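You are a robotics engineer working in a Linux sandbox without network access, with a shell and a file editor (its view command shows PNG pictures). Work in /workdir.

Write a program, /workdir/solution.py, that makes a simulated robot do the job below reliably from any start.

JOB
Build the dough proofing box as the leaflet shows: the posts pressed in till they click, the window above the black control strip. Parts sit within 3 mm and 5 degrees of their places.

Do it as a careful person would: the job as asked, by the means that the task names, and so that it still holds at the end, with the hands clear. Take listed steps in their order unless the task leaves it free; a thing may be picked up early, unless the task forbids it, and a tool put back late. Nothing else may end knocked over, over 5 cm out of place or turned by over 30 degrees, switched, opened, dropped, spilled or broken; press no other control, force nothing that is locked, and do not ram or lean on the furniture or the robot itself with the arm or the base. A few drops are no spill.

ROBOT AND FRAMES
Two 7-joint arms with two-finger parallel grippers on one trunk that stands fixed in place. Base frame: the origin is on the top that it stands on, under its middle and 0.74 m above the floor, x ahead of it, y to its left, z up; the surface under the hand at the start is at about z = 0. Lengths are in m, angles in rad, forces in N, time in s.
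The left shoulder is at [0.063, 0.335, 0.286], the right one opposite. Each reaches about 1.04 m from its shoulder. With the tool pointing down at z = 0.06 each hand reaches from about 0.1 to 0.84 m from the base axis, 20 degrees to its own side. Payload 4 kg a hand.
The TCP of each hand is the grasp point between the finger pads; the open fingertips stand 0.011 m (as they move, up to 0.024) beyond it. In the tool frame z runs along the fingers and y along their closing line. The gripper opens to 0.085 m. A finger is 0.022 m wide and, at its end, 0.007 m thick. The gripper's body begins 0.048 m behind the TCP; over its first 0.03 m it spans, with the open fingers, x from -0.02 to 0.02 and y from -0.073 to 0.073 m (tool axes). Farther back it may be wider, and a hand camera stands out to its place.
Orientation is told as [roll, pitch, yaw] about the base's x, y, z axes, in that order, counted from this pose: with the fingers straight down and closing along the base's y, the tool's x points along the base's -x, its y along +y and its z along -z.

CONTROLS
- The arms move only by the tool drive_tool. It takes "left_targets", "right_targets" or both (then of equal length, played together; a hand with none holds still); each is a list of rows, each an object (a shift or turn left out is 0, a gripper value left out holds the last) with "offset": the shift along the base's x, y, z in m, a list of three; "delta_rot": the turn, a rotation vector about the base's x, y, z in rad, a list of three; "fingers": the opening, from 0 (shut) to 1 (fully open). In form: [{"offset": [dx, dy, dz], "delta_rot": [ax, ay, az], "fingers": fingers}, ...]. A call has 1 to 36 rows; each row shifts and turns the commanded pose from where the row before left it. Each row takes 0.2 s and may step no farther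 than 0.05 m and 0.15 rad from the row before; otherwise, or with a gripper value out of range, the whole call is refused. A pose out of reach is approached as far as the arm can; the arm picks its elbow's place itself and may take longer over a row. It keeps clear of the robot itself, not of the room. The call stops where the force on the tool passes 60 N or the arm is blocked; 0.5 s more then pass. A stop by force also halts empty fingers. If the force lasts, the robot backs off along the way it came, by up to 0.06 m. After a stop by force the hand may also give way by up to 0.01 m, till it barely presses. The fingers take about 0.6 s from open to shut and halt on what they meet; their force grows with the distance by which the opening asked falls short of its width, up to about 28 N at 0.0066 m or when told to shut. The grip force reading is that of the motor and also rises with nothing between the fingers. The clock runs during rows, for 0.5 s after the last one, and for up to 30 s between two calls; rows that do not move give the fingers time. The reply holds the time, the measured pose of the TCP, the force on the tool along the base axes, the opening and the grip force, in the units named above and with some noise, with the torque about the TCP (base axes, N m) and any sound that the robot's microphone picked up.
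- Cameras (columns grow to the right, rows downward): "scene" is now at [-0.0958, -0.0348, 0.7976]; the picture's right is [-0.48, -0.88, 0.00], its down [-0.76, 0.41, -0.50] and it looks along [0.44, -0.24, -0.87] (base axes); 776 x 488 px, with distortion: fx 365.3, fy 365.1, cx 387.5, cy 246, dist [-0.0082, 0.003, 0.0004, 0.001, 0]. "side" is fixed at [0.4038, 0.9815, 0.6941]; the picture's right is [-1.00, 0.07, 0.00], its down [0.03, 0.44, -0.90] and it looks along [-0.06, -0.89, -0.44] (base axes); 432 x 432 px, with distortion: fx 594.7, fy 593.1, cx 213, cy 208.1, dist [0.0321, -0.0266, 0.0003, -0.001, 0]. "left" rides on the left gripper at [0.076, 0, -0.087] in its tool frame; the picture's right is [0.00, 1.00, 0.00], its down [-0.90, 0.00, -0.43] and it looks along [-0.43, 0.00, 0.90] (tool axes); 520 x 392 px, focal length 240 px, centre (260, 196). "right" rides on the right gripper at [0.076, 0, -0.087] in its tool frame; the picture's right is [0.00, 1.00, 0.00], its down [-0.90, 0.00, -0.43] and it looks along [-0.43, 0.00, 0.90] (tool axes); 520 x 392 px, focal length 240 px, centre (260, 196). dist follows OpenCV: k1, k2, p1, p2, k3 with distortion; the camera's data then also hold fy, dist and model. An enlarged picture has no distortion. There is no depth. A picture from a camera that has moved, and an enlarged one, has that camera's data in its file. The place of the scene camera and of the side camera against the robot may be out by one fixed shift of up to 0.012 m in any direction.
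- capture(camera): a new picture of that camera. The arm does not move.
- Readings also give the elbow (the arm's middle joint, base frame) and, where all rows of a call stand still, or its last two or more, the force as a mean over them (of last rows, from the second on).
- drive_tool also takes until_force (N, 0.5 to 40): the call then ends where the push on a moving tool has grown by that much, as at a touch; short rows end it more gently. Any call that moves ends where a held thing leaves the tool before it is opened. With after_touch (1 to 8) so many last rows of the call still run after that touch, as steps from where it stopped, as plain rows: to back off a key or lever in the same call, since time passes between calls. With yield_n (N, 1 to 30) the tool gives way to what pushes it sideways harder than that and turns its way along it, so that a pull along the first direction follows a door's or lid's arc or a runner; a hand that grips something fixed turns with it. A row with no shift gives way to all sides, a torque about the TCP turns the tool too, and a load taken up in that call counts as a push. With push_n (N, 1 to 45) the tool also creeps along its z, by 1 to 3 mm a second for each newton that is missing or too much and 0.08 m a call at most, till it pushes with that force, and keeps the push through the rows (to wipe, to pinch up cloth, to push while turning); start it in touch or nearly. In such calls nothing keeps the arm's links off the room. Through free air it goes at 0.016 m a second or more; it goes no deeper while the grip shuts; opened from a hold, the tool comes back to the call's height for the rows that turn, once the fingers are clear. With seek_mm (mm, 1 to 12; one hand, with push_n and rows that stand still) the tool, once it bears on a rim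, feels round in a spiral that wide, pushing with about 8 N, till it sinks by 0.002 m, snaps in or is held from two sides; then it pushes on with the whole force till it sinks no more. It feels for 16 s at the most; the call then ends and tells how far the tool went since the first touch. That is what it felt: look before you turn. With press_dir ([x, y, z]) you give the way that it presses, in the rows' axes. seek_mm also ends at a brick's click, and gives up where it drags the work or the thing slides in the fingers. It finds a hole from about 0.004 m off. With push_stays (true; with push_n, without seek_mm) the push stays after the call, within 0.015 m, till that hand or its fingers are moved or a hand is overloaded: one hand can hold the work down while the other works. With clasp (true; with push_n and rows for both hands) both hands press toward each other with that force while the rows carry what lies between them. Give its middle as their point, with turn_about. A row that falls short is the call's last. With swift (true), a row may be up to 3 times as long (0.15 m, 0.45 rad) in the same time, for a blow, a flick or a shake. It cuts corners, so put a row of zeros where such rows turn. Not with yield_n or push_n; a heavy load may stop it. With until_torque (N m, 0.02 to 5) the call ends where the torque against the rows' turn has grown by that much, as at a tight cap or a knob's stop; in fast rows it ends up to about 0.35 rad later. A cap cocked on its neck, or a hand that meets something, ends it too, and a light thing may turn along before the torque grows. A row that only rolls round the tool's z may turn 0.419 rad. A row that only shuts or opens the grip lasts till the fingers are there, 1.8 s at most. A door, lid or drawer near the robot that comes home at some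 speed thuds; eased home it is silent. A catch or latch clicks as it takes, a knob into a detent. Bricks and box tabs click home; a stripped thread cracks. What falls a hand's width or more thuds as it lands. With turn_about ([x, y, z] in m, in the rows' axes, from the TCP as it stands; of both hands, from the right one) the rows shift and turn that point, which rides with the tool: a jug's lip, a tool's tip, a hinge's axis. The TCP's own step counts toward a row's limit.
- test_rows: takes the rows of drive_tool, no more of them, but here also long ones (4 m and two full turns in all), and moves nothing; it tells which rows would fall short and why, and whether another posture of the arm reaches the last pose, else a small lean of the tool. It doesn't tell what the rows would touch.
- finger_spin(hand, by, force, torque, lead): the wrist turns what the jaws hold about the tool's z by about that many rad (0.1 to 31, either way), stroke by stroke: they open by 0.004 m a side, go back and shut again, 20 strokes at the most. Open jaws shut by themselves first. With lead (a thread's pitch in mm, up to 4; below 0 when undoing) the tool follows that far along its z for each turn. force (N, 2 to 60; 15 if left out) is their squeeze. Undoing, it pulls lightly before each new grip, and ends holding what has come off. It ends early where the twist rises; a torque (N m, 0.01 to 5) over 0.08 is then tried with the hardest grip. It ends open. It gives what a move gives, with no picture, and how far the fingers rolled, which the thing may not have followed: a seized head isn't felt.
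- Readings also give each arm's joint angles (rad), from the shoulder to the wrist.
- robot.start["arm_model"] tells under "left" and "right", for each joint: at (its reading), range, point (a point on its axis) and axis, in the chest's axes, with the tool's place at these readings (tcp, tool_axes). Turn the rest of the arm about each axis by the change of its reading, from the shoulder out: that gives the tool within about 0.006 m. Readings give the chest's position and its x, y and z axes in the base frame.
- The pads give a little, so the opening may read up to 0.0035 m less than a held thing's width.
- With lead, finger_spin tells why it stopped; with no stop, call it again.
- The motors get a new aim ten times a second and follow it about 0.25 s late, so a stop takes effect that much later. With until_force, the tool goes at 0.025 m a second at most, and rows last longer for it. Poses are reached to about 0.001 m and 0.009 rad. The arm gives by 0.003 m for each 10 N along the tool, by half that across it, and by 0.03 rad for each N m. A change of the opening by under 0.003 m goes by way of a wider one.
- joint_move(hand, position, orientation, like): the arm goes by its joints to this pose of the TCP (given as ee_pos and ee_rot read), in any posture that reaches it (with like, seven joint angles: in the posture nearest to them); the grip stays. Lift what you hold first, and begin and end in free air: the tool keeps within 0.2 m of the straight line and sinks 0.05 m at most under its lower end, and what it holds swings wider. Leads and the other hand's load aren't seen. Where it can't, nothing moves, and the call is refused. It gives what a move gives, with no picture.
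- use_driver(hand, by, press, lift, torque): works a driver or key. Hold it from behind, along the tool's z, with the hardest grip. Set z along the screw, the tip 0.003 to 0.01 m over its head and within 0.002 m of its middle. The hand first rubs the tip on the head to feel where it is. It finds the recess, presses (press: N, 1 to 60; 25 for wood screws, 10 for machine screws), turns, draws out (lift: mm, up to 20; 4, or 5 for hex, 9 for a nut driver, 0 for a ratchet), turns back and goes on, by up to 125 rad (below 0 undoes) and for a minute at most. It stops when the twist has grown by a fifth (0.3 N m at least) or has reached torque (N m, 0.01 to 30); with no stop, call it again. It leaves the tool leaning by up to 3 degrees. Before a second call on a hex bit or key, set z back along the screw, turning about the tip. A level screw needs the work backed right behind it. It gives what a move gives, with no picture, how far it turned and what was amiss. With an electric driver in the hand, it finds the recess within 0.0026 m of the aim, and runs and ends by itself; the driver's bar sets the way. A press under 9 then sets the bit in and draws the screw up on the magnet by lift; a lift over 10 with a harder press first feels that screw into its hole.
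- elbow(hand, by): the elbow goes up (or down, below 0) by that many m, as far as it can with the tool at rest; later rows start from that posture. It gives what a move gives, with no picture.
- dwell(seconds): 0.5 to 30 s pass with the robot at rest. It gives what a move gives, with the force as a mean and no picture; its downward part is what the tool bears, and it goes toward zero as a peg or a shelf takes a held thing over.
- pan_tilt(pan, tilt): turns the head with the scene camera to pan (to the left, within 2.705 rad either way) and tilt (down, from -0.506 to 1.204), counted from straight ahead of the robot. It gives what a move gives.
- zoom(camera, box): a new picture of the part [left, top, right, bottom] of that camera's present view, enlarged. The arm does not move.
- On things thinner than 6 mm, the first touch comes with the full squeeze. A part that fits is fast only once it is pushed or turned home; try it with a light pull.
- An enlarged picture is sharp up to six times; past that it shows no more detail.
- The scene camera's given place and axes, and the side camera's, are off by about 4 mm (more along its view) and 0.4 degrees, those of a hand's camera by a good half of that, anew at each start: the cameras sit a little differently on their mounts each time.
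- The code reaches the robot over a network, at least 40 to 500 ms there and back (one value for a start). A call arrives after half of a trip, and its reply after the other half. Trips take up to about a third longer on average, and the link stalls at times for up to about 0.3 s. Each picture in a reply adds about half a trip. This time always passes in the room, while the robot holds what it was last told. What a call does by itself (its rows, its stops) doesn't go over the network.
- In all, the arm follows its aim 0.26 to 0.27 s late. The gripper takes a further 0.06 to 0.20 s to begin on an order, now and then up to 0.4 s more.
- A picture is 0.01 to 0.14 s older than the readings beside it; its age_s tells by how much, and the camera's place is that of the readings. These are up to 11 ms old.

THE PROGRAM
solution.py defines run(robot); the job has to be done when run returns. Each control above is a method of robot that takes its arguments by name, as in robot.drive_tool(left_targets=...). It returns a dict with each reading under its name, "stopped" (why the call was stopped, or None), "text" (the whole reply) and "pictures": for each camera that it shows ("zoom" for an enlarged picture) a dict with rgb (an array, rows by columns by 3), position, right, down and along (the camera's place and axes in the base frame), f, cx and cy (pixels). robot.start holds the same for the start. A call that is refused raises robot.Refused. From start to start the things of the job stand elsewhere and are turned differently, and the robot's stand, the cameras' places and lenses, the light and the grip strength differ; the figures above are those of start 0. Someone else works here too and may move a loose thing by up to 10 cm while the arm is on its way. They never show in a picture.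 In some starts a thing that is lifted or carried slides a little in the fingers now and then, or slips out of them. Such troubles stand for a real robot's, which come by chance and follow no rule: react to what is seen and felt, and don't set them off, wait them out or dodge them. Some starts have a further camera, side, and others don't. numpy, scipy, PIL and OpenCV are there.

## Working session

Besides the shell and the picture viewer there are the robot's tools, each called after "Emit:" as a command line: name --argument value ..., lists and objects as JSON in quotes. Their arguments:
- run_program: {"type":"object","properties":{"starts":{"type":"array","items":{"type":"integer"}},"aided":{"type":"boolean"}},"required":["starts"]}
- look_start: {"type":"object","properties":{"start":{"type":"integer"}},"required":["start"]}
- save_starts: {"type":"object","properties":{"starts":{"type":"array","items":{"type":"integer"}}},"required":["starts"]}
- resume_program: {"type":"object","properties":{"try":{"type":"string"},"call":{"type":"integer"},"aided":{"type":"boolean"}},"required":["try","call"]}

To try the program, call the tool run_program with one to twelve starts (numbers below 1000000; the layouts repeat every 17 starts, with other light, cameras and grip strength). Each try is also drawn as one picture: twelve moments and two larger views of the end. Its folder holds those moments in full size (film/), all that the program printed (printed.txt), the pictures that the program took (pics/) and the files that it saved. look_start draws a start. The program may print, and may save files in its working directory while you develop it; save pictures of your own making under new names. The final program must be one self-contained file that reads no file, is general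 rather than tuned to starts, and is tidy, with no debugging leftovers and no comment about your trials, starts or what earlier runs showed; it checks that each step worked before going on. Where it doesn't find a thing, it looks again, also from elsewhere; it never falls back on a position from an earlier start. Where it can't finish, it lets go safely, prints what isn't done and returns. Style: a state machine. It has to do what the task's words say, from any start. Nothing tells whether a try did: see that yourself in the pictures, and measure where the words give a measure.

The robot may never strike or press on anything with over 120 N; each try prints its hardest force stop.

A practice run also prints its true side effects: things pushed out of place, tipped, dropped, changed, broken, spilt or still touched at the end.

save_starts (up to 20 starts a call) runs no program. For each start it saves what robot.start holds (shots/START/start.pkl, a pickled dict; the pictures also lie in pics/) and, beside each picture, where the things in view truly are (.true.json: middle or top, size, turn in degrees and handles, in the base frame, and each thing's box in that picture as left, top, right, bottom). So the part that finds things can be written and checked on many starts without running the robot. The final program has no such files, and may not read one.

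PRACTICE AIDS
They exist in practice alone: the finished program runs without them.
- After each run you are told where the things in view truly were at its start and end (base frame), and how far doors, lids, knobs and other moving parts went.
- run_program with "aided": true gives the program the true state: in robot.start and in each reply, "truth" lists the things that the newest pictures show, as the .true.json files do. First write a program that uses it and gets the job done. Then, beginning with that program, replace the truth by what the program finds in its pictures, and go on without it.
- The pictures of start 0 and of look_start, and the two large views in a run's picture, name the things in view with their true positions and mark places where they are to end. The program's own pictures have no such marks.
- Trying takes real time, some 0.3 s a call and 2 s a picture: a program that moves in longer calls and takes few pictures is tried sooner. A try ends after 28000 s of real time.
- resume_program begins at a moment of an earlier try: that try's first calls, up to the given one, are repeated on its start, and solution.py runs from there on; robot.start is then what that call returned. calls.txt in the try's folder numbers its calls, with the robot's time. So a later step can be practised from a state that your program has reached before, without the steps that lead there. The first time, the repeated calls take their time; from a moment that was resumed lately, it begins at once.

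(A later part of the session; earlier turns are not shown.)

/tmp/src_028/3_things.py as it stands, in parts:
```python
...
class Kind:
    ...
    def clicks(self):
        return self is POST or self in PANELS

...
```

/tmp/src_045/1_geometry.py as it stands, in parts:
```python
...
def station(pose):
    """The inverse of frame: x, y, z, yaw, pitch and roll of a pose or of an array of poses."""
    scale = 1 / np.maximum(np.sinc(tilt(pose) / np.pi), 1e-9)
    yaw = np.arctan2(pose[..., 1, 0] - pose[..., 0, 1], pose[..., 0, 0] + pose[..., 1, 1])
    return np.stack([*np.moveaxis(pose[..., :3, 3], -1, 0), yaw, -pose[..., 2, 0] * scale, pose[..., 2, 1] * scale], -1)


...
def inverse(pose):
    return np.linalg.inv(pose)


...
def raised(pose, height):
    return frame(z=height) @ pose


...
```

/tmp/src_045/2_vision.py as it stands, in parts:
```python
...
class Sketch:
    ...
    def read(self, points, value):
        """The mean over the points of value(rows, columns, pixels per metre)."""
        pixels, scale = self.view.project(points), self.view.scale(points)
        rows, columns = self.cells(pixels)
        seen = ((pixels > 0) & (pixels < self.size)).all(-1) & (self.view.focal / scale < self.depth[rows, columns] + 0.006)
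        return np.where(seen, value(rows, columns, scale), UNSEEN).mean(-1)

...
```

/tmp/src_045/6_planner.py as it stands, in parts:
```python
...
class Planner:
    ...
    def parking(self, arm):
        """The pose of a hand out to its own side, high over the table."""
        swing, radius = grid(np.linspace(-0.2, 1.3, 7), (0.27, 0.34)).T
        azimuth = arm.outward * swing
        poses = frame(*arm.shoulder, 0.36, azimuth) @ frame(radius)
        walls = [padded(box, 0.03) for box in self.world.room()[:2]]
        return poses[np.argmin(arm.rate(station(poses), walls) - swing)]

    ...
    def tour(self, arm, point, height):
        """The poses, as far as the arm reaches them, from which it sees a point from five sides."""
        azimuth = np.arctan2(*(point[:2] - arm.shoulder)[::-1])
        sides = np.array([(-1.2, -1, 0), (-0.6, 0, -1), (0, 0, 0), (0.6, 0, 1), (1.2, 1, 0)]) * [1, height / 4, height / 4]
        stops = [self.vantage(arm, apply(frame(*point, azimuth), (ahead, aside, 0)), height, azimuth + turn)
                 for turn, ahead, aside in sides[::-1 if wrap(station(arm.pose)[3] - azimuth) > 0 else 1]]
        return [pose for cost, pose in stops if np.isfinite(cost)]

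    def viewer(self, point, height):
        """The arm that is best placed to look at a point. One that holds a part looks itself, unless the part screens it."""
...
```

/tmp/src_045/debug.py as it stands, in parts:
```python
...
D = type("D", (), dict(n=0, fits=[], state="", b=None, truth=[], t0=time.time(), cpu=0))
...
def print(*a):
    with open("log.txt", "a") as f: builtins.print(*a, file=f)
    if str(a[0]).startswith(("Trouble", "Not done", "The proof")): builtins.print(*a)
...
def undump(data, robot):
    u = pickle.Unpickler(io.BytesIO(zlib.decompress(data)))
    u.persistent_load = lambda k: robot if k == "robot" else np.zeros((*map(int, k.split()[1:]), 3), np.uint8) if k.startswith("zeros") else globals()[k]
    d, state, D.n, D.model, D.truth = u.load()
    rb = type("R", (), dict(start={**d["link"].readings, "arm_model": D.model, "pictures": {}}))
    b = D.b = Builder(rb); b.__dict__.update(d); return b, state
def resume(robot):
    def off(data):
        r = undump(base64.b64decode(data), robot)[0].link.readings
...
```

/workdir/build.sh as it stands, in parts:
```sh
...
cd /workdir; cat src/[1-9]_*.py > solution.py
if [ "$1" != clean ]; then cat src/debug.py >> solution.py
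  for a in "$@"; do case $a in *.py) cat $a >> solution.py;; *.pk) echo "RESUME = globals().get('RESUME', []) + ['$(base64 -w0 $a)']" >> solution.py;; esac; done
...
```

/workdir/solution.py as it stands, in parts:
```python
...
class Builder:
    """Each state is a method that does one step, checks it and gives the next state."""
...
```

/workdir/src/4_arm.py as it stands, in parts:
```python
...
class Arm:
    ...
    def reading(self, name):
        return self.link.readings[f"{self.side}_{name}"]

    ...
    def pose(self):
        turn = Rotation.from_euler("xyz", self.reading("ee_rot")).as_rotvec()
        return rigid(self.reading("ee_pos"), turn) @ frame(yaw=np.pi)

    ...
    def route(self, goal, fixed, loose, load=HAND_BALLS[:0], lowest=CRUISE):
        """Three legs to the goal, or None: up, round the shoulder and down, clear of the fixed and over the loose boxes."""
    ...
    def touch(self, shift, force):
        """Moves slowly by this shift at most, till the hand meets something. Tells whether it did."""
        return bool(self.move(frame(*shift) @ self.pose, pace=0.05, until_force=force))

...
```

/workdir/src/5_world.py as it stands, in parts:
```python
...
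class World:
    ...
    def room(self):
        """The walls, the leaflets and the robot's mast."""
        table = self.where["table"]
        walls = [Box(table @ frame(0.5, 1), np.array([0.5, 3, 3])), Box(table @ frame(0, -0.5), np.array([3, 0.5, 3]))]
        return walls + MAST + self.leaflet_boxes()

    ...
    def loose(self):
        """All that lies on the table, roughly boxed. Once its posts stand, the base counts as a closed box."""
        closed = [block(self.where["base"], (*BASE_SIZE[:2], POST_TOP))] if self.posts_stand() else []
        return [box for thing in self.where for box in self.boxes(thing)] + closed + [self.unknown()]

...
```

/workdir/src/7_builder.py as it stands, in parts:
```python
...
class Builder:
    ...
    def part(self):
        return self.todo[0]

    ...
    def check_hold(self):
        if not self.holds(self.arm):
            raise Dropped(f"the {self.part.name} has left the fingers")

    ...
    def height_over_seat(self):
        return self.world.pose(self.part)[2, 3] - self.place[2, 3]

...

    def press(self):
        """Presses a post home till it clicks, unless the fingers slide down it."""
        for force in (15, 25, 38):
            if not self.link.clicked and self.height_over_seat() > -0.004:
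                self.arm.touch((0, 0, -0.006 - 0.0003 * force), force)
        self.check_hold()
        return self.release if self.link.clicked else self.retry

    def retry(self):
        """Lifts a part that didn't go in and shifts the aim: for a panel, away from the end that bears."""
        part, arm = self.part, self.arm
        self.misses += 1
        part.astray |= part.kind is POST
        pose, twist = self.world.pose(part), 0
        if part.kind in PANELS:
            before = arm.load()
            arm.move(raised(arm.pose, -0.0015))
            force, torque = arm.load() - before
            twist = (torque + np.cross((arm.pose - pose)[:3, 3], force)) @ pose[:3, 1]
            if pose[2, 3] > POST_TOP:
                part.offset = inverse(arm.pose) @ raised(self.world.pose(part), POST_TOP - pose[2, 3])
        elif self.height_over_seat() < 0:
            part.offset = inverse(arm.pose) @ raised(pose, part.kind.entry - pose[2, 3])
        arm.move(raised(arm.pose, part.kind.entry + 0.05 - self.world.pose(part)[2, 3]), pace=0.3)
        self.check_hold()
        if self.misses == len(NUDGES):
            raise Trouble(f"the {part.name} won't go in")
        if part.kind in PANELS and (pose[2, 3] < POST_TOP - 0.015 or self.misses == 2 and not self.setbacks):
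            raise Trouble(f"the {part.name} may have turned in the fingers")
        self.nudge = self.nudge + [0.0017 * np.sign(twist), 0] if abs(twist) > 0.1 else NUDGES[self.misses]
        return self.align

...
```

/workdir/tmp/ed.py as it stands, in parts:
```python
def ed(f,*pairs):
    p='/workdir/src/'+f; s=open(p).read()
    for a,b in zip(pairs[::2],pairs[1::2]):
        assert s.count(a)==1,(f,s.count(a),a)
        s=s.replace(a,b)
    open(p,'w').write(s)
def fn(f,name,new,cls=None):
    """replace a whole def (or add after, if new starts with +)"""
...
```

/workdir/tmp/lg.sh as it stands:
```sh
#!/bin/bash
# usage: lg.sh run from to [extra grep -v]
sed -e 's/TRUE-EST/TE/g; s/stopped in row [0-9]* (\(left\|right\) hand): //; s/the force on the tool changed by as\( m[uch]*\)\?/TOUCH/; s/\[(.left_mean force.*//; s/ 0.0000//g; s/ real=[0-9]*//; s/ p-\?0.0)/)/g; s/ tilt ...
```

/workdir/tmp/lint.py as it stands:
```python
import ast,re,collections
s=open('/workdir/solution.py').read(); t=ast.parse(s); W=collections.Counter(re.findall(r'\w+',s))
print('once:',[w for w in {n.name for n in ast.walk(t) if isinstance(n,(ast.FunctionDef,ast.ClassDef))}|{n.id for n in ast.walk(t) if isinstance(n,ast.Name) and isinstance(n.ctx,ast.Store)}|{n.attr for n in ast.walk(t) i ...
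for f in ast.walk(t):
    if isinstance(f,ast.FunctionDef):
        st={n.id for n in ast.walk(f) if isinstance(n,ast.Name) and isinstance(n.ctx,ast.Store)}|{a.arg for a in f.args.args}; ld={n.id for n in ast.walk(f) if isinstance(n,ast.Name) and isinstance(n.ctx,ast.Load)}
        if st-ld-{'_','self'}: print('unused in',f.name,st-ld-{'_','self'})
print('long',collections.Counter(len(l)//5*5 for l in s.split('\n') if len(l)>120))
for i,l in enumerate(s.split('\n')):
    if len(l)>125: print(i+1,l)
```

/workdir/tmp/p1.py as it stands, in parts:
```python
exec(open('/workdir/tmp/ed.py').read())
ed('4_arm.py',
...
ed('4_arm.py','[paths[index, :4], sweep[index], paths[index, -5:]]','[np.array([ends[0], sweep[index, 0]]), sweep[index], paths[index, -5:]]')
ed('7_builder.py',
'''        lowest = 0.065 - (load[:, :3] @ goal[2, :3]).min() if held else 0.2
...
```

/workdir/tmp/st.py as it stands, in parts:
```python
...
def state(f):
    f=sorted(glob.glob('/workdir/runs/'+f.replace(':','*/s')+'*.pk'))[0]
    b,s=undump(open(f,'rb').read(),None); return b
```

```bash
cd /workdir; bash tmp/lg.sh 041_start91 322 336 "measure\|find"; echo; bash tmp/lg.sh 042_start1015 155 167 "measure\|find"; echo;  bash tmp/lg.sh 043_start1015 256 268 "measure\|find"; echo; bash tmp/lg.sh 044_start91 282 293 "measure\|find"
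```

```text
 #322 r (0.1344 -0.0664 0.1572 y-0.1 p-2.8) F [0.7, 0.7, -0.2] T [-0.03, -0.02, -0.01] op 0.0201 
 #323 r (0.1349 -0.0666 0.1502 y-0.6 p-2.9) F [0.2, -0.1, 1.1] T [0.0, -0.03, 0.02] op 0.0201 TOUCH 
 over seat 4.1 False
#323 t=706 PRESS post 4
 #324 r (0.1345 -0.0668 0.1502 y-0.5 p-3.1) F [-0.2, -0.7, 1.0] T [-0.06, 0.04, 0.02] op 0.0201 TOUCH 
 #325 r (0.1354 -0.0663 0.1501 y-0.6 p-3.1) F [0.6, 0.0, 2.3] T [-0.03, 0.03, -0.01] op 0.0201 TOUCH 
 #326 r (0.1366 -0.0654 0.1461 y-0.5 p-3.5) F [-0.4, -0.7, 2.9] T [-0.03, 0.01, -0.01] op 0.0201 TOUCH 
 over seat 0.0 False
#326 t=713 RETRY post 4
 nudge [-2. 0.] aim error [ 4.3503 -3.8583]
#327 t=716 ALIGN post 4
 #329 hold 0.64 UNSEEN nominal TE(-0.3 -0.1 13.1 y0.5 tilt2) fit TE(0.6 -0.2 20.3 y0.5 tilt2) p0.2
 #331 r (0.1347 -0.0713 0.1719 y-0.4 p-2.8) F [0.0, -0.6, -0.8] T [-0.01, -0.02, -0.02] op 0.0201 
 #332 r (0.1352 -0.0716 0.1577 y0.1 p-2.8) F [0.1, 0.5, 0.1] T [-0.02, -0.01, -0.03] op 0.0201 
 #333 r (0.1345 -0.0696 0.1400 y-0.4 p-2.5) F [-2.3, 1.4, 0.0] T [0.09, 0.28, -0.03] op 0.0201 
 over seat -6.1 False
#333 t=729 PRESS post 4
 #334 r (0.1346 -0.0699 0.1297 y-0.4 p-2.5) F [-3.2, 1.0, 1.4] T [0.11, 0.3, -0.02] op 0.0201 
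 #335 r (0.1352 -0.0699 0.1262 y-0.3 p-2.9) F [-0.6, 1.6, 0.2] T [0.04, 0.03, 0.07] op 0.0201 TOUCH [('heard', 'snap')]
 over seat -19.9 True
 #336 r (0.1352 -0.0699 0.1262 y-0.3 p-2.9) F [0.5, 0.3, 0.2] T [0.02, -0.02, 0.0] op 0.0399 

#155 t=356 CARRY post 3
 seat (0.0950 0.0700 0.0140 y0.0) hand (0.1129 -0.5133 0.2260 y-38.2 p8.9)
#156 t=364 ALIGN post 3
 #158 hold 0.83 nominal fit p-0.0
 #160 r (0.1144 -0.5143 0.1720 y-38.2 p8.5) F [1.2, 0.6, -0.1] T [0.02, 0.01, -0.04] op 0.0202 
 #164 r (0.1148 -0.5142 0.1573 y-38.3 p8.7) F [0.3, 0.0, 0.4] T [0.03, 0.01, 0.01] op 0.0202 
 #165 r (0.1140 -0.5145 0.1422 y-38.7 p8.5) F [0.7, -1.4, -1.3] T [-0.09, -0.05, 0.04] op 0.0202 
 over seat -3.6 False
#165 t=384 PRESS post 3
 #166 r (0.1144 -0.5148 0.1401 y-38.7 p8.7) F [2.6, -0.6, 0.4] T [0.0, 0.1, 0.0] op 0.0202 TOUCH [('heard', 'snap')]
 over seat -5.7 True
 #167 r (0.1138 -0.5142 0.1400 y-38.7 p8.7) F [-0.7, 0.5, -0.2] T [-0.01, -0.02, 0.0] op 0.04 

#256 t=594 CARRY post 3
 seat (0.0950 0.0700 0.0140 y0.0) hand (0.1133 -0.5129 0.2255 y-38.6 p8.7)
#257 t=602 ALIGN post 3
 #259 hold 0.76 nominal TE(1.5 0.2 1.2 y-0.4) fit TE(-0.3 -0.2 5.7 y-0.4) p-0.3
 #261 r (0.1139 -0.5148 0.1710 y-38.6 p8.3) F [0.4, -0.9, -0.9] T [0.03, 0.01, -0.04] op 0.0199 
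 #265 r (0.1138 -0.5143 0.1564 y-38.6 p8.3) F [0.6, -0.4, -0.4] T [-0.02, -0.08, -0.01] op 0.0199 
 #266 r (0.1140 -0.5146 0.1402 y-38.5 p8.4) F [-0.2, -1.2, 2.3] T [-0.08, -0.07, 0.03] op 0.0199 
 #267 r (0.1144 -0.5144 0.1391 y-38.6 p8.6) F [0.4, -0.6, 1.9] T [-0.01, -0.02, -0.01] op 0.0199 it sank and bears again, or is held fro 
 over seat -5.6 True
#267 t=624 PRESS post 3
 over seat -5.6 True
 #268 r (0.1145 -0.5144 0.1390 y-38.6 p8.6) F [-0.6, 0.5, -0.6] T [-0.06, -0.04, 0.01] op 0.0399 

#282 t=624 ALIGN post 4
 #284 hold 0.77 WIDE nominal TE(0.7 0.3 1.3 y-0.4) fit TE(0.4 -0.0 -0.2 y-0.4) p2.5
 #286 l (0.1596 -0.0696 0.1776 y179.9 p-58.6) F [-0.4, 0.7, -0.1] T [0.01, -0.03, -0.01] op 0.0204 
 #290 l (0.1598 -0.0686 0.1723 y179.2 p-58.6) F [-0.3, 0.3, 0.4] T [-0.01, 0.05, 0.01] op 0.0204 TOUCH 
 #291 hold 0.84 WIDE nominal TE(-0.4 0.5 0.7 y-0.3 tilt2) fit TE(-2.1 -0.0 14.9 y-0.2 tilt2) p2.4
 #292 l (0.1606 -0.0693 0.1516 y179.6 p-60.6) F [0.2, 0.6, 0.1] T [0.01, 0.14, -0.03] op 0.0204 it sank and bears again, or is held from 
 over seat -15.3 True
#292 t=648 PRESS post 4
 over seat -15.3 True
 #293 l (0.1606 -0.0693 0.1517 y179.5 p-60.1) F [0.0, 0.7, 0.5] T [0.02, 0.02, -0.02] op 0.0402 
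```

```bash
cd /workdir; cat > tmp/p2.py <<'E'
exec(open('/workdir/tmp/ed.py').read())
ed('7_builder.py','''        elif self.height_over_seat() < 0:
            part.offset = inverse(arm.pose) @ raised(pose, part.kind.entry - pose[2, 3])
''','')
fn('7_builder.py','press','''
    def press(self):
        """Presses a post home till it clicks. If the hand goes on under load, the fingers are sliding down it."""
        arm, sliding = self.arm, False
        for force in (15, 25, 38):
            if not self.link.clicked and not sliding:
                sliding = not arm.touch((0, 0, -0.006 - 0.0003 * force), force) and arm.reading("wrist_force")[2] > 12
        self.check_hold()
        return self.release if self.link.clicked else self.retry
''')
E
python3 tmp/p2.py; cat > tmp/q5.py <<'E'
exec(open('/workdir/tmp/q3.py').read().split("if __name__")[0])
for f in ('045_start106:436_recover','045_start133:415_recover'):
    b=state(f); w=b.world
    for a in b.arms.values(): a.ways=[]
    for pt,h in (((-0.0665,-0.0788,0.06),0.29),((-0.05,0.1,0.0),0.37),((0.0,-0.15,0.0),0.37),((0.15,-0.1,0.0),0.37),((-0.05,-0.45,0.0),0.37)):
        pt=np.array(pt); arm=b.planner.viewer(pt,h); T=b.planner.tour(arm,pt,h)
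        print(pt,arm.side,[fmt(p) for p in T])
    b.arms['right'].route(station(b.planner.parking(b.arms['right'])),w.room(),w.loose())
E
python3 tmp/q5.py; grep -n "lifts\|def lift" src/7_builder.py | head -3
```

```text
[-0.0665 -0.0788  0.06  ] right ['(-0.0464 -0.1561 0.2630 y45.0 p0.0)', '(0.1047 -0.0903 0.2374 y157.5 p-28.6)', '(0.0400 -0.1229 0.2374 y157.5 p-28.6)', '(-0.0693 -0.1371 0.2470 y157.5 p-14.3)', '(-0.0176 -0.0956 0.2374 y135.0 p-28.6)']
[-0.05  0.1   0.  ] left ['(0.0612 0.1835 0.2670 y-180.0 p-14.3)', '(0.0068 0.1399 0.2574 y-180.0 p-28.6)', '(0.0004 0.1504 0.2670 y-135.0 p-14.3)', '(0.0607 0.1260 0.2670 y-112.5 p-14.3)', '(0.0093 0.1157 0.2574 y-135.0 p-28.6)']
[ 0.   -0.15  0.  ] right ['(-0.0699 -0.3369 0.2574 y45.0 p-28.6)', '(0.0871 -0.1223 0.2830 y67.5 p0.0)', '(0.0273 -0.2159 0.2670 y112.5 p-14.3)', '(-0.0219 -0.2066 0.2670 y157.5 p-14.3)', '(0.1109 -0.0623 0.2574 y-180.0 p-28.6)']
[ 0.15 -0.1   0.  ] right ['(0.1849 -0.0150 0.2830 y135.0 p0.0)', '(0.0911 -0.1322 0.2670 y112.5 p-14.3)', '(0.1493 -0.1016 0.2830 y67.5 p0.0)', '(0.2350 -0.1349 0.2830 y45.0 p0.0)', '(0.1146 -0.1862 0.2830 y0.0 p0.0)']
[-0.05 -0.45  0.  ] right ['(0.0399 -0.4477 0.2670 y112.5 p-14.3)', '(-0.0468 -0.3874 0.2670 y-180.0 p-14.3)', '(-0.0488 -0.4488 0.2830 y-135.0 p0.0)', '(0.0181 -0.5109 0.2830 y-90.0 p0.0)', '(-0.1132 -0.5166 0.2830 y-67.5 p0.0)']
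[-0.0665 -0.0788  0.06  ] right ['(-0.0550 0.0924 0.2374 y-112.5 p-28.6)', '(-0.0693 -0.1371 0.2470 y157.5 p-14.3)', '(0.0400 -0.1229 0.2374 y157.5 p-28.6)', '(0.1047 -0.0903 0.2374 y157.5 p-28.6)', '(-0.0464 -0.1561 0.2630 y45.0 p0.0)']
[-0.05  0.1   0.  ] left ['(0.0612 0.1835 0.2670 y-180.0 p-14.3)', '(0.0068 0.1399 0.2574 y-180.0 p-28.6)', '(0.0004 0.1504 0.2670 y-135.0 p-14.3)', '(0.0608 0.1260 0.2670 y-112.5 p-14.3)', '(0.0093 0.1157 0.2574 y-135.0 p-28.6)']
[ 0.   -0.15  0.  ] right ['(0.1109 -0.0623 0.2574 y-180.0 p-28.6)', '(0.0525 -0.1793 0.2574 y-180.0 p-28.6)', '(0.1296 -0.2037 0.2574 y157.5 p-28.6)', '(0.0871 -0.1223 0.2830 y67.5 p0.0)', '(0.0797 -0.1873 0.2670 y-135.0 p-14.3)']
[ 0.15 -0.1   0.  ] right ['(0.1849 -0.0150 0.2830 y135.0 p0.0)', '(0.1630 -0.1655 0.2574 y135.0 p-28.6)', '(0.1493 -0.1016 0.2830 y67.5 p0.0)', '(0.2350 -0.1349 0.2830 y45.0 p0.0)', '(0.0505 -0.1589 0.2670 y-22.5 p-14.3)']
[-0.05 -0.45  0.  ] right ['(0.0137 -0.3806 0.2830 y-135.0 p0.0)', '(-0.0469 -0.3875 0.2670 y-180.0 p-14.3)', '(0.0004 -0.3996 0.2670 y-135.0 p-14.3)']
137:        """Draws the fingers off what they were around, then lifts the hand."""
294:    def lift(self):
490:        """Shuts the fingers askew on a panel's raised edge, and lifts that edge till the panel lies along them."""
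```

```bash
cd /workdir; python3 - <<'E'
exec(open('/workdir/tmp/ed.py').read())
ed('debug.py','''    b = D.b = Builder(rb); b.__dict__.update(d); return b, state''','''    b = D.b = Builder(rb); b.__dict__.update(d)
    for a in b.arms.values(): a.__dict__.setdefault("ways", [])
    return b, state''')
E
./build.sh clean; python3 tmp/lint.py; cp solution.py /tmp/solution_046.py
```

```text
2500 solution.py
once: []
long Counter({120: 24, 125: 6})
```

Emit:
run_program --starts '[1017,1018,1019,1020,1021,1022,1023,1024,1025,1026,1027,1028]'

```text
start 1017: the program ran to its end; ended at 769 s after 371 calls; force stops 0; side effects: none; picture: runs/046_start1017/film.png
truly, at the start (base frame, m): proofer base middle [0.235, 0.097, 0.02], turned 123.0 degrees; water pan middle [0.349, -0.356, 0.008], turned -12.0 degrees; slatted rack middle [0.457, -0.229, 0.015], turned 9.0 degrees; proofer lid middle [0.117, -0.166, 0.019], turned 174.0 degrees; clear window panel middle [0.209, 0.404, 0.065], turned -80.0 degrees; short side panel middle [0.25, 0.411, 0.065], turned -80.0 degrees; short side panel middle [0.291, 0.418, 0.065], turned -80.0 degrees; long back panel middle [0.333, 0.426, 0.065], turned -80.0 degrees; corner post middle [0.443, 0.52, 0.076], turned -100.0 degrees; corner post middle [0.433, 0.466, 0.076], turned -100.0 degrees; corner post middle [0.424, 0.412, 0.076], turned -100.0 degrees; corner post middle [0.414, 0.358, 0.076], turned -100.0 degrees; spindle middle [0.429, 0.695, 0.085], turned -90.0 degrees; crank knob middle [0.419, 0.6, 0.021], turned 90.0 degrees; spindle stand middle [0.429, 0.695, 0.013], turned 90.0 degrees; leaflet middle [0.57, 0.077, 0.133], turned -99.0 degrees
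truly, at the end (base frame, m): proofer base middle [0.234, 0.096, 0.02], turned 123.0 degrees; water pan middle [0.235, 0.096, 0.042], turned 123.0 degrees; slatted rack middle [0.235, 0.096, 0.049], turned 122.0 degrees; proofer lid middle [0.234, 0.097, 0.16], turned 122.0 degrees; clear window panel middle [0.294, 0.133, 0.091], turned -57.0 degrees; short side panel middle [0.183, 0.176, 0.091], turned -147.0 degrees; short side panel middle [0.286, 0.016, 0.091], turned -147.0 degrees; long back panel middle [0.175, 0.059, 0.091], turned 123.0 degrees; corner post middle [0.124, 0.139, 0.082], turned 123.0 degrees; corner post middle [0.242, 0.214, 0.082], turned 122.0 degrees; corner post middle [0.344, 0.054, 0.082], turned 122.0 degrees; corner post middle [0.226, -0.021, 0.082], turned 122.0 degrees; feed worm middle [0.229, 0.61, 0.016], turned -90.0 degrees; ring burr middle [0.229, 0.69, 0.01], turned -90.0 degrees; thumb nut middle [0.319, 0.69, 0.009], turned 90.0 degrees; spindle cap middle [0.319, 0.62, 0.009], turned 90.0 degrees
The proofing box is built.

start 1018: the program ran to its end; ended at 720 s after 340 calls; force stops 0; side effects: none; picture: runs/046_start1018/film.png
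truly, at the start (base frame, m): proofer base middle [0.347, -0.111, 0.02], turned -72.0 degrees; water pan middle [0.322, -0.561, 0.008], turned 47.0 degrees; slatted rack middle [0.583, -0.502, 0.015], turned 5.0 degrees; proofer lid middle [0.26, -0.392, 0.019], turned -4.0 degrees; clear window panel middle [0.269, 0.129, 0.065], turned -59.0 degrees; short side panel middle [0.304, 0.151, 0.065], turned -59.0 degrees; short side panel middle [0.34, 0.173, 0.065], turned -59.0 degrees; long back panel middle [0.376, 0.194, 0.065], turned -59.0 degrees; corner post middle [0.496, 0.251, 0.076], turned -97.0 degrees; corner post middle [0.49, 0.196, 0.076], turned -97.0 degrees; corner post middle [0.483, 0.142, 0.076], turned -97.0 degrees; corner post middle [0.477, 0.087, 0.076], turned -97.0 degrees; leaflet middle [0.638, -0.18, 0.133], turned -87.0 degrees; post stand middle [0.486, 0.169, 0.013], turned -97.0 degrees; panel stand middle [0.322, 0.162, 0.015], turned -59.0 degrees; crank knob middle [0.469, 0.35, 0.021], turned 90.0 degrees
truly, at the end (base frame, m): proofer base middle [0.347, -0.111, 0.02], turned -72.0 degrees; water pan middle [0.347, -0.111, 0.042], turned 108.0 degrees; slatted rack middle [0.348, -0.111, 0.049], turned 108.0 degrees; proofer lid middle [0.347, -0.112, 0.16], turned -72.0 degrees; clear window panel middle [0.28, -0.132, 0.091], turned -72.0 degrees; short side panel middle [0.375, -0.201, 0.091], turned 18.0 degrees; short side panel middle [0.317, -0.021, 0.091], turned 18.0 degrees; long back panel middle [0.413, -0.088, 0.091], turned -72.0 degrees; corner post middle [0.384, 0.001, 0.082], turned -72.0 degrees; corner post middle [0.251, -0.042, 0.082], turned -72.0 degrees; corner post middle [0.31, -0.223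, 0.082], turned -162.0 degrees; corner post middle [0.443, -0.179, 0.082], turned -162.0 degrees; grind spacer middle [0.269, 0.605, 0.005], turned -90.0 degrees; cone burr middle [0.269, 0.53, 0.012], turned -90.0 degrees; bearing bush middle [0.359, 0.585, 0.016], turned -90.0 degrees; mill foot middle [0.349, 0.78, 0.075], turned -90.0 degrees
The proofing box is built.

start 1019: the program crashed; ended at 660 s after 363 calls; force stops 0; side effects: proof lid is still touched; picture: runs/046_start1019/film.png
truly, at the start (base frame, m): proofer base middle [0.292, -0.201, 0.02], turned 106.0 degrees; water pan middle [0.462, -0.436, 0.008], turned -138.0 degrees; slatted rack middle [0.502, -0.622, 0.015], turned -124.0 degrees; proofer lid middle [0.231, -0.515, 0.019], turned 150.0 degrees; clear window panel middle [0.169, 0.063, 0.065], turned -88.0 degrees; short side panel middle [0.211, 0.064, 0.065], turned -88.0 degrees; short side panel middle [0.253, 0.066, 0.065], turned -88.0 degrees; long back panel middle [0.295, 0.067, 0.065], turned -88.0 degrees; corner post middle [0.42, 0.162, 0.076], turned -83.0 degrees; corner post middle [0.426, 0.108, 0.076], turned -83.0 degrees; corner post middle [0.432, 0.053, 0.076], turned -83.0 degrees; corner post middle [0.439, -0.002, 0.076], turned -83.0 degrees; post stand middle [0.429, 0.08, 0.013], turned -83.0 degrees; leaflet middle [0.635, -0.143, 0.133], turned -95.0 degrees; panel stand middle [0.232, 0.065, 0.015], turned -88.0 degrees
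truly, at the end (base frame, m): proofer base middle [0.292, -0.201, 0.02], turned 106.0 degrees; water pan middle [0.293, -0.201, 0.042], turned -74.0 degrees; slatted rack middle [0.291, -0.201, 0.049], turned -74.0 degrees; proofer lid middle [0.296, -0.191, 0.202], turned -77.0 degrees; clear window panel middle [0.36, -0.183, 0.091], turned -74.0 degrees; short side panel middle [0.317, -0.292, 0.091], turned -164.0 degrees; short side panel middle [0.266, -0.109, 0.091], turned 16.0 degrees; long back panel middle [0.225, -0.219, 0.091], turned -74.0 degrees; corner post middle [0.251, -0.311, 0.082], turned -74.0 degrees; corner post middle [0.199, -0.128, 0.082], turned -164.0 degrees; corner post middle [0.334, -0.09, 0.082], turned -164.0 degrees; corner post middle [0.386, -0.273, 0.082], turned -164.0 degrees; panel stand middle [0.232, 0.065, 0.015], turned -88.0 degrees; leaflet middle [0.635, -0.143, 0.133], turned -95.0 degrees; post stand middle [0.429, 0.08, 0.013], turned -83.0 degrees; mill foot middle [0.349, 0.68, 0.075], turned -90.0 degrees
Trouble: the pan has left the fingers
Traceback (most recent call last):
  File "solution.py", line 2500, in run
    builder.run(builder.survey)
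    ~~~~~~~~~~~^^^^^^^^^^^^^^^^
  File "solution.py", line 1915, in run
    state = state()
  File "solution.py", line 2227, in align
    self.measure_hold()
    ~~~~~~~~~~~~~~~~~^^
  File "solution.py", line 2095, in measure_hold
    return part.kind in PANELS or self.world.track_held(part, self.eyes.look(self.arm.side, boxes, close=True))
                                  ~~~~~~~~~~~~~~~~~~~~~^^^^^^^^^^^^^^^^^^^^^^^^^^^^^^^^^^^^^^^^^^^^^^^^^^^^^^^^
  File "solution.py", line 1458, in track_held
    askew = max(fits(hand @ np.concatenate([shifts, frame(pitch=spread(0.5 if part.kind is POST else 1, 21))]),
                ~~~~^^^^^^^^^^^^^^^^^^^^^^^^^^^^^^^^^^^^^^^^^^^^^^^^^^^^^^^^^^^^^^^^^^^^^^^^^^^^^^^^^^^^^^^^^^^
  File "solution.py", line 1447, in fits
    return [fit([view], part.kind.edges, lambda v, _: start @ frame(*v) @ part.offset, prior, reaches)
            ~~~^^^^^^^^^^^^^^^^^^^^^^^^^^^^^^^^^^^^^^^^^^^^^^^^^^^^^^^^^^^^^^^^^^^^^^^^^^^^^^^^^^^^^^^
  File "solution.py", line 414, in fit
    traces = [trace(view, model, pose_of(values, view), reach, screens) for view in views]
              ~~~~~^^^^^^^^^^^^^^^^^^^^^^^^^^^^^^^^^^^^^^^^^^^^^^^^^^^^
  File "solution.py", line 369, in trace
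    edges = Edges(*map(np.concatenate, zip(*model(eye))))
TypeError: Edges.__new__() missing 5 required positional arguments: 'point', 'along', 'outward', 'radius', and 'tint'

start 1020: the program ran to its end; ended at 687 s after 341 calls; force stops 0; side effects: none; picture: runs/046_start1020/film.png
truly, at the start (base frame, m): proofer base middle [0.264, -0.252, 0.02], turned 158.0 degrees; water pan middle [0.336, -0.731, 0.008], turned -141.0 degrees; slatted rack middle [0.499, -0.672, 0.015], turned 120.0 degrees; proofer lid middle [0.206, -0.543, 0.019], turned 170.0 degrees; clear window panel middle [0.209, 0.02, 0.065], turned -108.0 degrees; short side panel middle [0.249, 0.006, 0.065], turned -108.0 degrees; short side panel middle [0.289, -0.007, 0.065], turned -108.0 degrees; long back panel middle [0.329, -0.02, 0.065], turned -108.0 degrees; corner post middle [0.461, 0.189, 0.076], turned -103.0 degrees; corner post middle [0.448, 0.135, 0.076], turned -103.0 degrees; corner post middle [0.436, 0.081, 0.076], turned -103.0 degrees; corner post middle [0.423, 0.028, 0.076], turned -103.0 degrees; leaflet middle [0.607, -0.253, 0.133], turned -95.0 degrees; post stand middle [0.442, 0.108, 0.013], turned -103.0 degrees; panel stand middle [0.269, 0.0, 0.015], turned -108.0 degrees; crank knob middle [0.469, 0.25, 0.021], turned 90.0 degrees
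truly, at the end (base frame, m): proofer base middle [0.264, -0.251, 0.02], turned 158.0 degrees; water pan middle [0.265, -0.251, 0.042], turned 157.0 degrees; slatted rack middle [0.264, -0.251, 0.049], turned 158.0 degrees; proofer lid middle [0.265, -0.25, 0.16], turned 158.0 degrees; clear window panel middle [0.291, -0.187, 0.091], turned -22.0 degrees; short side panel middle [0.177, -0.214, 0.091], turned 68.0 degrees; short side panel middle [0.352, -0.288, 0.091], turned -112.0 degrees; long back panel middle [0.236, -0.316, 0.091], turned 158.0 degrees; corner post middle [0.149, -0.28, 0.082], turned 68.0 degrees; corner post middle [0.203, -0.15, 0.082], turned -112.0 degrees; corner post middle [0.378, -0.223, 0.082], turned 157.0 degrees; corner post middle [0.325, -0.352, 0.082], turned 157.0 degrees; grind spacer middle [0.269, 0.505, 0.005], turned -90.0 degrees; cone burr middle [0.269, 0.43, 0.012], turned -90.0 degrees; bearing bush middle [0.359, 0.485, 0.016], turned -90.0 degrees
The proofing box is built.

start 1021: the program ran to its end; ended at 649 s after 332 calls; force stops 0; side effects: none; picture: runs/046_start1021/film.png
truly, at the start (base frame, m): proofer base middle [0.314, -0.047, 0.02], turned 127.0 degrees; water pan middle [0.313, -0.541, 0.008], turned -102.0 degrees; slatted rack middle [0.553, -0.348, 0.015], turned -136.0 degrees; proofer lid middle [0.27, -0.321, 0.019], turned 7.0 degrees; clear window panel middle [0.205, 0.246, 0.065], turned -90.0 degrees; short side panel middle [0.247, 0.246, 0.065], turned -90.0 degrees; short side panel middle [0.289, 0.246, 0.065], turned -90.0 degrees; long back panel middle [0.331, 0.245, 0.065], turned -90.0 degrees; corner post middle [0.428, 0.32, 0.076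], turned -75.0 degrees; corner post middle [0.442, 0.267, 0.076], turned -75.0 degrees; corner post middle [0.456, 0.213, 0.076], turned -75.0 degrees; corner post middle [0.471, 0.16, 0.076], turned -75.0 degrees; leaflet middle [0.644, -0.007, 0.133], turned -92.0 degrees; post stand middle [0.449, 0.24, 0.013], turned -75.0 degrees; panel stand middle [0.268, 0.246, 0.015], turned -90.0 degrees; crank knob middle [0.469, 0.45, 0.021], turned 90.0 degrees
truly, at the end (base frame, m): proofer base middle [0.314, -0.047, 0.02], turned 127.0 degrees; water pan middle [0.315, -0.047, 0.042], turned -53.0 degrees; slatted rack middle [0.314, -0.046, 0.049], turned -53.0 degrees; proofer lid middle [0.315, -0.047, 0.16], turned -53.0 degrees; clear window panel middle [0.371, -0.005, 0.091], turned -53.0 degrees; short side panel middle [0.258, 0.029, 0.091], turned -143.0 degrees; short side panel middle [0.37, -0.123, 0.091], turned -143.0 degrees; long back panel middle [0.258, -0.088, 0.091], turned -53.0 degrees; corner post middle [0.201, -0.013, 0.082], turned -53.0 degrees; corner post middle [0.315, -0.165, 0.082], turned -53.0 degrees; corner post middle [0.313, 0.071, 0.082], turned -54.0 degrees; corner post middle [0.427, -0.081, 0.082], turned -143.0 degrees; cone burr middle [0.269, 0.63, 0.012], turned -90.0 degrees; grind spacer middle [0.269, 0.705, 0.005], turned -90.0 degrees; ring burr middle [0.279, 0.54, 0.01], turned -90.0 degrees; bearing bush middle [0.359, 0.685, 0.016], turned -90.0 degrees
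The proofing box is built.

start 1022: the program ran to its end; ended at 635 s after 337 calls; force stops 0; side effects: none; picture: runs/046_start1022/film.png
truly, at the start (base frame, m): proofer base middle [0.276, 0.222, 0.02], turned -179.0 degrees; water pan middle [0.3, -0.319, 0.008], turned -3.0 degrees; slatted rack middle [0.459, -0.149, 0.015], turned -171.0 degrees; proofer lid middle [0.216, -0.081, 0.019], turned -137.0 degrees; clear window panel middle [0.275, 0.416, 0.065], turned -81.0 degrees; short side panel middle [0.316, 0.422, 0.065], turned -81.0 degrees; short side panel middle [0.358, 0.428, 0.065], turned -81.0 degrees; long back panel middle [0.4, 0.434, 0.065], turned -81.0 degrees; corner post middle [0.495, 0.488, 0.076], turned -89.0 degrees; corner post middle [0.497, 0.433, 0.076], turned -89.0 degrees; corner post middle [0.498, 0.378, 0.076], turned -89.0 degrees; corner post middle [0.499, 0.323, 0.076], turned -89.0 degrees; spindle middle [0.479, 0.745, 0.085], turned -90.0 degrees; crank knob middle [0.469, 0.65, 0.021], turned 90.0 degrees; spindle cap middle [0.369, 0.67, 0.009], turned 90.0 degrees; spindle stand middle [0.479, 0.745, 0.013], turned 90.0 degrees
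truly, at the end (base frame, m): proofer base middle [0.276, 0.222, 0.02], turned -178.0 degrees; water pan middle [0.276, 0.222, 0.042], turned 2.0 degrees; slatted rack middle [0.276, 0.222, 0.049], turned -178.0 degrees; proofer lid middle [0.275, 0.221, 0.16], turned -178.0 degrees; clear window panel middle [0.273, 0.291, 0.091], turned -178.0 degrees; short side panel middle [0.18, 0.22, 0.091], turned 92.0 degrees; short side panel middle [0.37, 0.225, 0.091], turned 92.0 degrees; long back panel middle [0.277, 0.152, 0.091], turned -178.0 degrees; corner post middle [0.179, 0.289, 0.082], turned 1.0 degrees; corner post middle [0.183, 0.149, 0.082], turned 92.0 degrees; corner post middle [0.372, 0.155, 0.082], turned -179.0 degrees; corner post middle [0.369, 0.295, 0.082], turned 2.0 degrees; feed worm middle [0.279, 0.66, 0.016], turned -90.0 degrees; ring burr middle [0.279, 0.74, 0.01], turned -90.0 degrees; cone burr middle [0.269, 0.83, 0.012], turned -90.0 degrees; spindle cap middle [0.369, 0.67, 0.009], turned 90.0 degrees
The proofing box is built.

start 1023: the program ran to its end; ended at 667 s after 349 calls; force stops 0; side effects: none; picture: runs/046_start1023/film.png
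truly, at the start (base frame, m): proofer base middle [0.313, 0.024, 0.02], turned 8.0 degrees; water pan middle [0.317, -0.481, 0.008], turned 78.0 degrees; slatted rack middle [0.568, -0.347, 0.015], turned 171.0 degrees; proofer lid middle [0.29, -0.262, 0.019], turned 33.0 degrees; clear window panel middle [0.277, 0.265, 0.065], turned -73.0 degrees; short side panel middle [0.317, 0.277, 0.065], turned -73.0 degrees; short side panel middle [0.358, 0.289, 0.065], turned -73.0 degrees; long back panel middle [0.398, 0.301, 0.065], turned -73.0 degrees; corner post middle [0.491, 0.387, 0.076], turned -92.0 degrees; corner post middle [0.489, 0.332, 0.076], turned -92.0 degrees; corner post middle [0.488, 0.277, 0.076], turned -92.0 degrees; corner post middle [0.486, 0.222, 0.076], turned -92.0 degrees; spindle middle [0.479, 0.545, 0.085], turned -90.0 degrees; crank knob middle [0.469, 0.45, 0.021], turned 90.0 degrees; post stand middle [0.488, 0.305, 0.013], turned -92.0 degrees; spindle cap middle [0.369, 0.47, 0.009], turned 90.0 degrees
truly, at the end (base frame, m): proofer base middle [0.313, 0.025, 0.02], turned 8.0 degrees; water pan middle [0.314, 0.026, 0.042], turned -172.0 degrees; slatted rack middle [0.314, 0.026, 0.049], turned -172.0 degrees; proofer lid middle [0.313, 0.024, 0.16], turned 8.0 degrees; clear window panel middle [0.322, -0.045, 0.091], turned -172.0 degrees; short side panel middle [0.406, 0.039, 0.091], turned -82.0 degrees; short side panel middle [0.219, 0.012, 0.091], turned -82.0 degrees; long back panel middle [0.303, 0.094, 0.091], turned 8.0 degrees; corner post middle [0.397, 0.108, 0.082], turned -172.0 degrees; corner post middle [0.417, -0.031, 0.082], turned 99.0 degrees; corner post middle [0.209, 0.08, 0.082],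 turned -81.0 degrees; corner post middle [0.229, -0.058, 0.082], turned -82.0 degrees; cone burr middle [0.269, 0.63, 0.012], turned -90.0 degrees; ring burr middle [0.279, 0.54, 0.01], turned -90.0 degrees; bearing bush middle [0.359, 0.685, 0.016], turned -90.0 degrees; thumb nut middle [0.369, 0.61, 0.009], turned 90.0 degrees
The proofing box is built.

start 1024: the program ran to its end; ended at 687 s after 347 calls; force stops 0; side effects: none; picture: runs/046_start1024/film.png
truly, at the start (base frame, m): proofer base middle [0.278, -0.353, 0.02], turned -113.0 degrees; water pan middle [0.314, -0.913, 0.008], turned -104.0 degrees; slatted rack middle [0.373, -0.648, 0.015], turned -157.0 degrees; proofer lid middle [0.09, -0.632, 0.019], turned -18.0 degrees; clear window panel middle [0.11, -0.113, 0.065], turned -82.0 degrees; short side panel middle [0.152, -0.107, 0.065], turned -82.0 degrees; short side panel middle [0.193, -0.102, 0.065], turned -82.0 degrees; long back panel middle [0.235, -0.096, 0.065], turned -82.0 degrees; corner post middle [0.341, 0.036, 0.076], turned -81.0 degrees; corner post middle [0.349, -0.018, 0.076], turned -81.0 degrees; corner post middle [0.358, -0.073, 0.076], turned -81.0 degrees; corner post middle [0.366, -0.127, 0.076], turned -81.0 degrees; post stand middle [0.354, -0.046, 0.013], turned -81.0 degrees; crank knob middle [0.419, 0.1, 0.021], turned 90.0 degrees; spindle middle [0.429, 0.195, 0.085], turned -90.0 degrees; spindle cap middle [0.319, 0.12, 0.009], turned 90.0 degrees
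truly, at the end (base frame, m): proofer base middle [0.278, -0.353, 0.02], turned -114.0 degrees; water pan middle [0.278, -0.352, 0.042], turned -113.0 degrees; slatted rack middle [0.279, -0.353, 0.049], turned -114.0 degrees; proofer lid middle [0.278, -0.354, 0.16], turned 67.0 degrees; clear window panel middle [0.214, -0.325, 0.091], turned -113.0 degrees; short side panel middle [0.24, -0.439, 0.091], turned 157.0 degrees; short side panel middle [0.315, -0.265, 0.091], turned 156.0 degrees; long back panel middle [0.342, -0.381, 0.091], turned -114.0 degrees; corner post middle [0.176, -0.412, 0.082], turned -23.0 degrees; corner post middle [0.252, -0.238, 0.082], turned -113.0 degrees; corner post middle [0.38, -0.294, 0.082], turned 156.0 degrees; corner post middle [0.305, -0.468, 0.082], turned 156.0 degrees; mill foot middle [0.299, 0.53, 0.075], turned -90.0 degrees
The proofing box is built.

start 1025: the program ran to its end; ended at 635 s after 340 calls; force stops 0; side effects: none; picture: runs/046_start1025/film.png
truly, at the start (base frame, m): proofer base middle [0.358, -0.016, 0.02], turned -118.0 degrees; water pan middle [0.37, -0.513, 0.008], turned -78.0 degrees; slatted rack middle [0.617, -0.327, 0.015], turned -155.0 degrees; proofer lid middle [0.335, -0.316, 0.019], turned 16.0 degrees; clear window panel middle [0.287, 0.286, 0.065], turned -90.0 degrees; short side panel middle [0.329, 0.285, 0.065], turned -90.0 degrees; short side panel middle [0.371, 0.285, 0.065], turned -90.0 degrees; long back panel middle [0.413, 0.285, 0.065], turned -90.0 degrees; corner post middle [0.491, 0.389, 0.076], turned -94.0 degrees; corner post middle [0.487, 0.335, 0.076], turned -94.0 degrees; corner post middle [0.483, 0.28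, 0.076], turned -94.0 degrees; corner post middle [0.479, 0.225, 0.076], turned -94.0 degrees; leaflet middle [0.642, -0.012, 0.133], turned -90.0 degrees; post stand middle [0.485, 0.307, 0.013], turned -94.0 degrees; panel stand middle [0.35, 0.285, 0.015], turned -90.0 degrees; crank knob middle [0.469, 0.45, 0.021], turned 90.0 degrees
truly, at the end (base frame, m): proofer base middle [0.358, -0.015, 0.02], turned -118.0 degrees; water pan middle [0.358, -0.016, 0.042], turned -118.0 degrees; slatted rack middle [0.358, -0.016, 0.049], turned -118.0 degrees; proofer lid middle [0.359, -0.015, 0.16], turned -118.0 degrees; clear window panel middle [0.296, 0.018, 0.091], turned -118.0 degrees; short side panel middle [0.313, -0.098, 0.091], turned -28.0 degrees; short side panel middle [0.403, 0.069, 0.091], turned -28.0 degrees; long back panel middle [0.42, -0.047, 0.091], turned -118.0 degrees; corner post middle [0.252, -0.067, 0.082], turned 152.0 degrees; corner post middle [0.375, -0.132, 0.082], turned 152.0 degrees; corner post middle [0.34, 0.101, 0.082], turned -28.0 degrees; corner post middle [0.464, 0.036, 0.082], turned -28.0 degrees; cone burr middle [0.269, 0.63, 0.012], turned -90.0 degrees; grind spacer middle [0.269, 0.705, 0.005], turned -90.0 degrees; ring burr middle [0.279, 0.54, 0.01], turned -90.0 degrees; bearing bush middle [0.359, 0.685, 0.016], turned -90.0 degrees
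The proofing box is built.

start 1026: the program ran to its end; ended at 747 s after 342 calls; force stops 0; side effects: none; picture: runs/046_start1026/film.png
truly, at the start (base frame, m): proofer base middle [0.233, 0.0, 0.02], turned 180.0 degrees; water pan middle [0.271, -0.477, 0.008], turned -63.0 degrees; slatted rack middle [0.441, -0.384, 0.015], turned 85.0 degrees; proofer lid middle [0.253, -0.29, 0.019], turned -92.0 degrees; clear window panel middle [0.199, 0.279, 0.065], turned -51.0 degrees; short side panel middle [0.232, 0.305, 0.065], turned -51.0 degrees; short side panel middle [0.265, 0.332, 0.065], turned -51.0 degrees; long back panel middle [0.297, 0.358, 0.065], turned -51.0 degrees; corner post middle [0.431, 0.371, 0.076], turned -92.0 degrees; corner post middle [0.429, 0.316, 0.076], turned -92.0 degrees; corner post middle [0.427, 0.261, 0.076], turned -92.0 degrees; corner post middle [0.424, 0.206, 0.076], turned -92.0 degrees; leaflet middle [0.593, -0.045, 0.133], turned -90.0 degrees; post stand middle [0.428, 0.288, 0.013], turned -92.0 degrees; crank knob middle [0.419, 0.5, 0.021], turned 90.0 degrees; spindle middle [0.429, 0.595, 0.085], turned -90.0 degrees
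truly, at the end (base frame, m): proofer base middle [0.233, 0.0, 0.02], turned 180.0 degrees; water pan middle [0.233, -0.001, 0.042], turned 180.0 degrees; slatted rack middle [0.232, 0.001, 0.049], turned -180.0 degrees; proofer lid middle [0.232, 0.0, 0.16], turned 0.0 degrees; clear window panel middle [0.232, 0.07, 0.091], turned 0.0 degrees; short side panel middle [0.138, 0.001, 0.091], turned -90.0 degrees; short side panel middle [0.328, 0.0, 0.091], turned -90.0 degrees; long back panel middle [0.231, -0.07, 0.091], turned 0.0 degrees; corner post middle [0.137, -0.069, 0.082], turned 180.0 degrees; corner post middle [0.138, 0.071, 0.082], turned 180.0 degrees; corner post middle [0.327, -0.07, 0.082], turned -91.0 degrees; corner post middle [0.328, 0.07, 0.082], turned -90.0 degrees; cone burr middle [0.219, 0.68, 0.012], turned -90.0 degrees; ring burr middle [0.229, 0.59, 0.01], turned -90.0 degrees; grind spacer middle [0.219, 0.755, 0.005], turned -90.0 degrees; feed worm middle [0.229, 0.51, 0.016], turned -90.0 degrees
The proofing box is built.

start 1027: the program ran to its end; ended at 823 s after 439 calls; force stops 0; side effects: none; picture: runs/046_start1027/film.png
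truly, at the start (base frame, m): proofer base middle [0.241, 0.046, 0.02], turned -27.0 degrees; water pan middle [0.272, -0.383, 0.008], turned 11.0 degrees; slatted rack middle [0.573, -0.339, 0.015], turned 168.0 degrees; proofer lid middle [0.248, -0.224, 0.019], turned 172.0 degrees; clear window panel middle [0.237, 0.337, 0.065], turned -121.0 degrees; short side panel middle [0.273, 0.315, 0.065], turned -121.0 degrees; short side panel middle [0.309, 0.294, 0.065], turned -121.0 degrees; long back panel middle [0.345, 0.272, 0.065], turned -121.0 degrees; corner post middle [0.519, 0.423, 0.076], turned -89.0 degrees; corner post middle [0.52, 0.368, 0.076], turned -89.0 degrees; corner post middle [0.52, 0.313, 0.076], turned -89.0 degrees; corner post middle [0.521, 0.258, 0.076], turned -89.0 degrees; post stand middle [0.52, 0.341, 0.013], turned -89.0 degrees; crank knob middle [0.469, 0.5, 0.021], turned 90.0 degrees; spindle middle [0.479, 0.595, 0.085], turned -90.0 degrees; leaflet middle [0.585, -0.012, 0.133], turned -82.0 degrees
truly, at the end (base frame, m): proofer base middle [0.241, 0.046, 0.02], turned -27.0 degrees; water pan middle [0.241, 0.046, 0.042], turned 153.0 degrees; slatted rack middle [0.24, 0.047, 0.049], turned -27.0 degrees; proofer lid middle [0.24, 0.047, 0.16], turned 153.0 degrees; clear window panel middle [0.21, -0.017, 0.091], turned -27.0 degrees; short side panel middle [0.325, 0.004, 0.091], turned -117.0 degrees; short side panel middle [0.156, 0.088, 0.091], turned 63.0 degrees; long back panel middle [0.272, 0.108, 0.091], turned 153.0 degrees; corner post middle [0.124, 0.026, 0.082], turned 153.0 degrees; corner post middle [0.187, 0.151, 0.082], turned 154.0 degrees; corner post middle [0.294, -0.06, 0.082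], turned 153.0 degrees; corner post middle [0.357, 0.065, 0.082], turned 153.0 degrees; cone burr middle [0.269, 0.68, 0.012], turned -90.0 degrees; ring burr middle [0.279, 0.59, 0.01], turned -90.0 degrees; feed worm middle [0.279, 0.51, 0.016], turned -90.0 degrees; bearing bush middle [0.359, 0.735, 0.016], turned -90.0 degrees
Trouble: the pan has left the fingers
Trouble: the lid has left the fingers
The proofing box is built.

start 1028: the program ran to its end; ended at 732 s after 339 calls; force stops 0; side effects: none; picture: runs/046_start1028/film.png
truly, at the start (base frame, m): proofer base middle [0.222, -0.029, 0.02], turned -8.0 degrees; water pan middle [0.305, -0.565, 0.008], turned -7.0 degrees; slatted rack middle [0.561, -0.342, 0.015], turned 146.0 degrees; proofer lid middle [0.272, -0.334, 0.019], turned -168.0 degrees; clear window panel middle [0.213, 0.288, 0.065], turned -123.0 degrees; short side panel middle [0.248, 0.264, 0.065], turned -123.0 degrees; short side panel middle [0.283, 0.241, 0.065], turned -123.0 degrees; long back panel middle [0.318, 0.218, 0.065], turned -123.0 degrees; corner post middle [0.451, 0.305, 0.076], turned -95.0 degrees; corner post middle [0.445, 0.25, 0.076], turned -95.0 degrees; corner post middle [0.44, 0.195, 0.076], turned -95.0 degrees; corner post middle [0.435, 0.141, 0.076], turned -95.0 degrees; post stand middle [0.443, 0.223, 0.013], turned -95.0 degrees; leaflet middle [0.627, 0.019, 0.133], turned -90.0 degrees; crank knob middle [0.469, 0.45, 0.021], turned 90.0 degrees; panel stand middle [0.265, 0.253, 0.015], turned -123.0 degrees
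truly, at the end (base frame, m): proofer base middle [0.222, -0.029, 0.02], turned -8.0 degrees; water pan middle [0.222, -0.031, 0.042], turned -8.0 degrees; slatted rack middle [0.222, -0.029, 0.049], turned 172.0 degrees; proofer lid middle [0.222, -0.029, 0.16], turned 172.0 degrees; clear window panel middle [0.211, -0.098, 0.091], turned 172.0 degrees; short side panel middle [0.128, -0.017, 0.091], turned -98.0 degrees; short side panel middle [0.316, -0.044, 0.091], turned -98.0 degrees; long back panel middle [0.231, 0.039, 0.091], turned 172.0 degrees; corner post middle [0.118, -0.086, 0.082], turned 82.0 degrees; corner post middle [0.138, 0.053, 0.082], turned -8.0 degrees; corner post middle [0.306, -0.112, 0.082], turned -98.0 degrees; corner post middle [0.326, 0.027, 0.082], turned -98.0 degrees; cone burr middle [0.269, 0.63, 0.012], turned -90.0 degrees; grind spacer middle [0.269, 0.705, 0.005], turned -90.0 degrees; ring burr middle [0.279, 0.54, 0.01], turned -90.0 degrees; bearing bush middle [0.359, 0.685, 0.016], turned -90.0 degrees
The proofing box is built.
```

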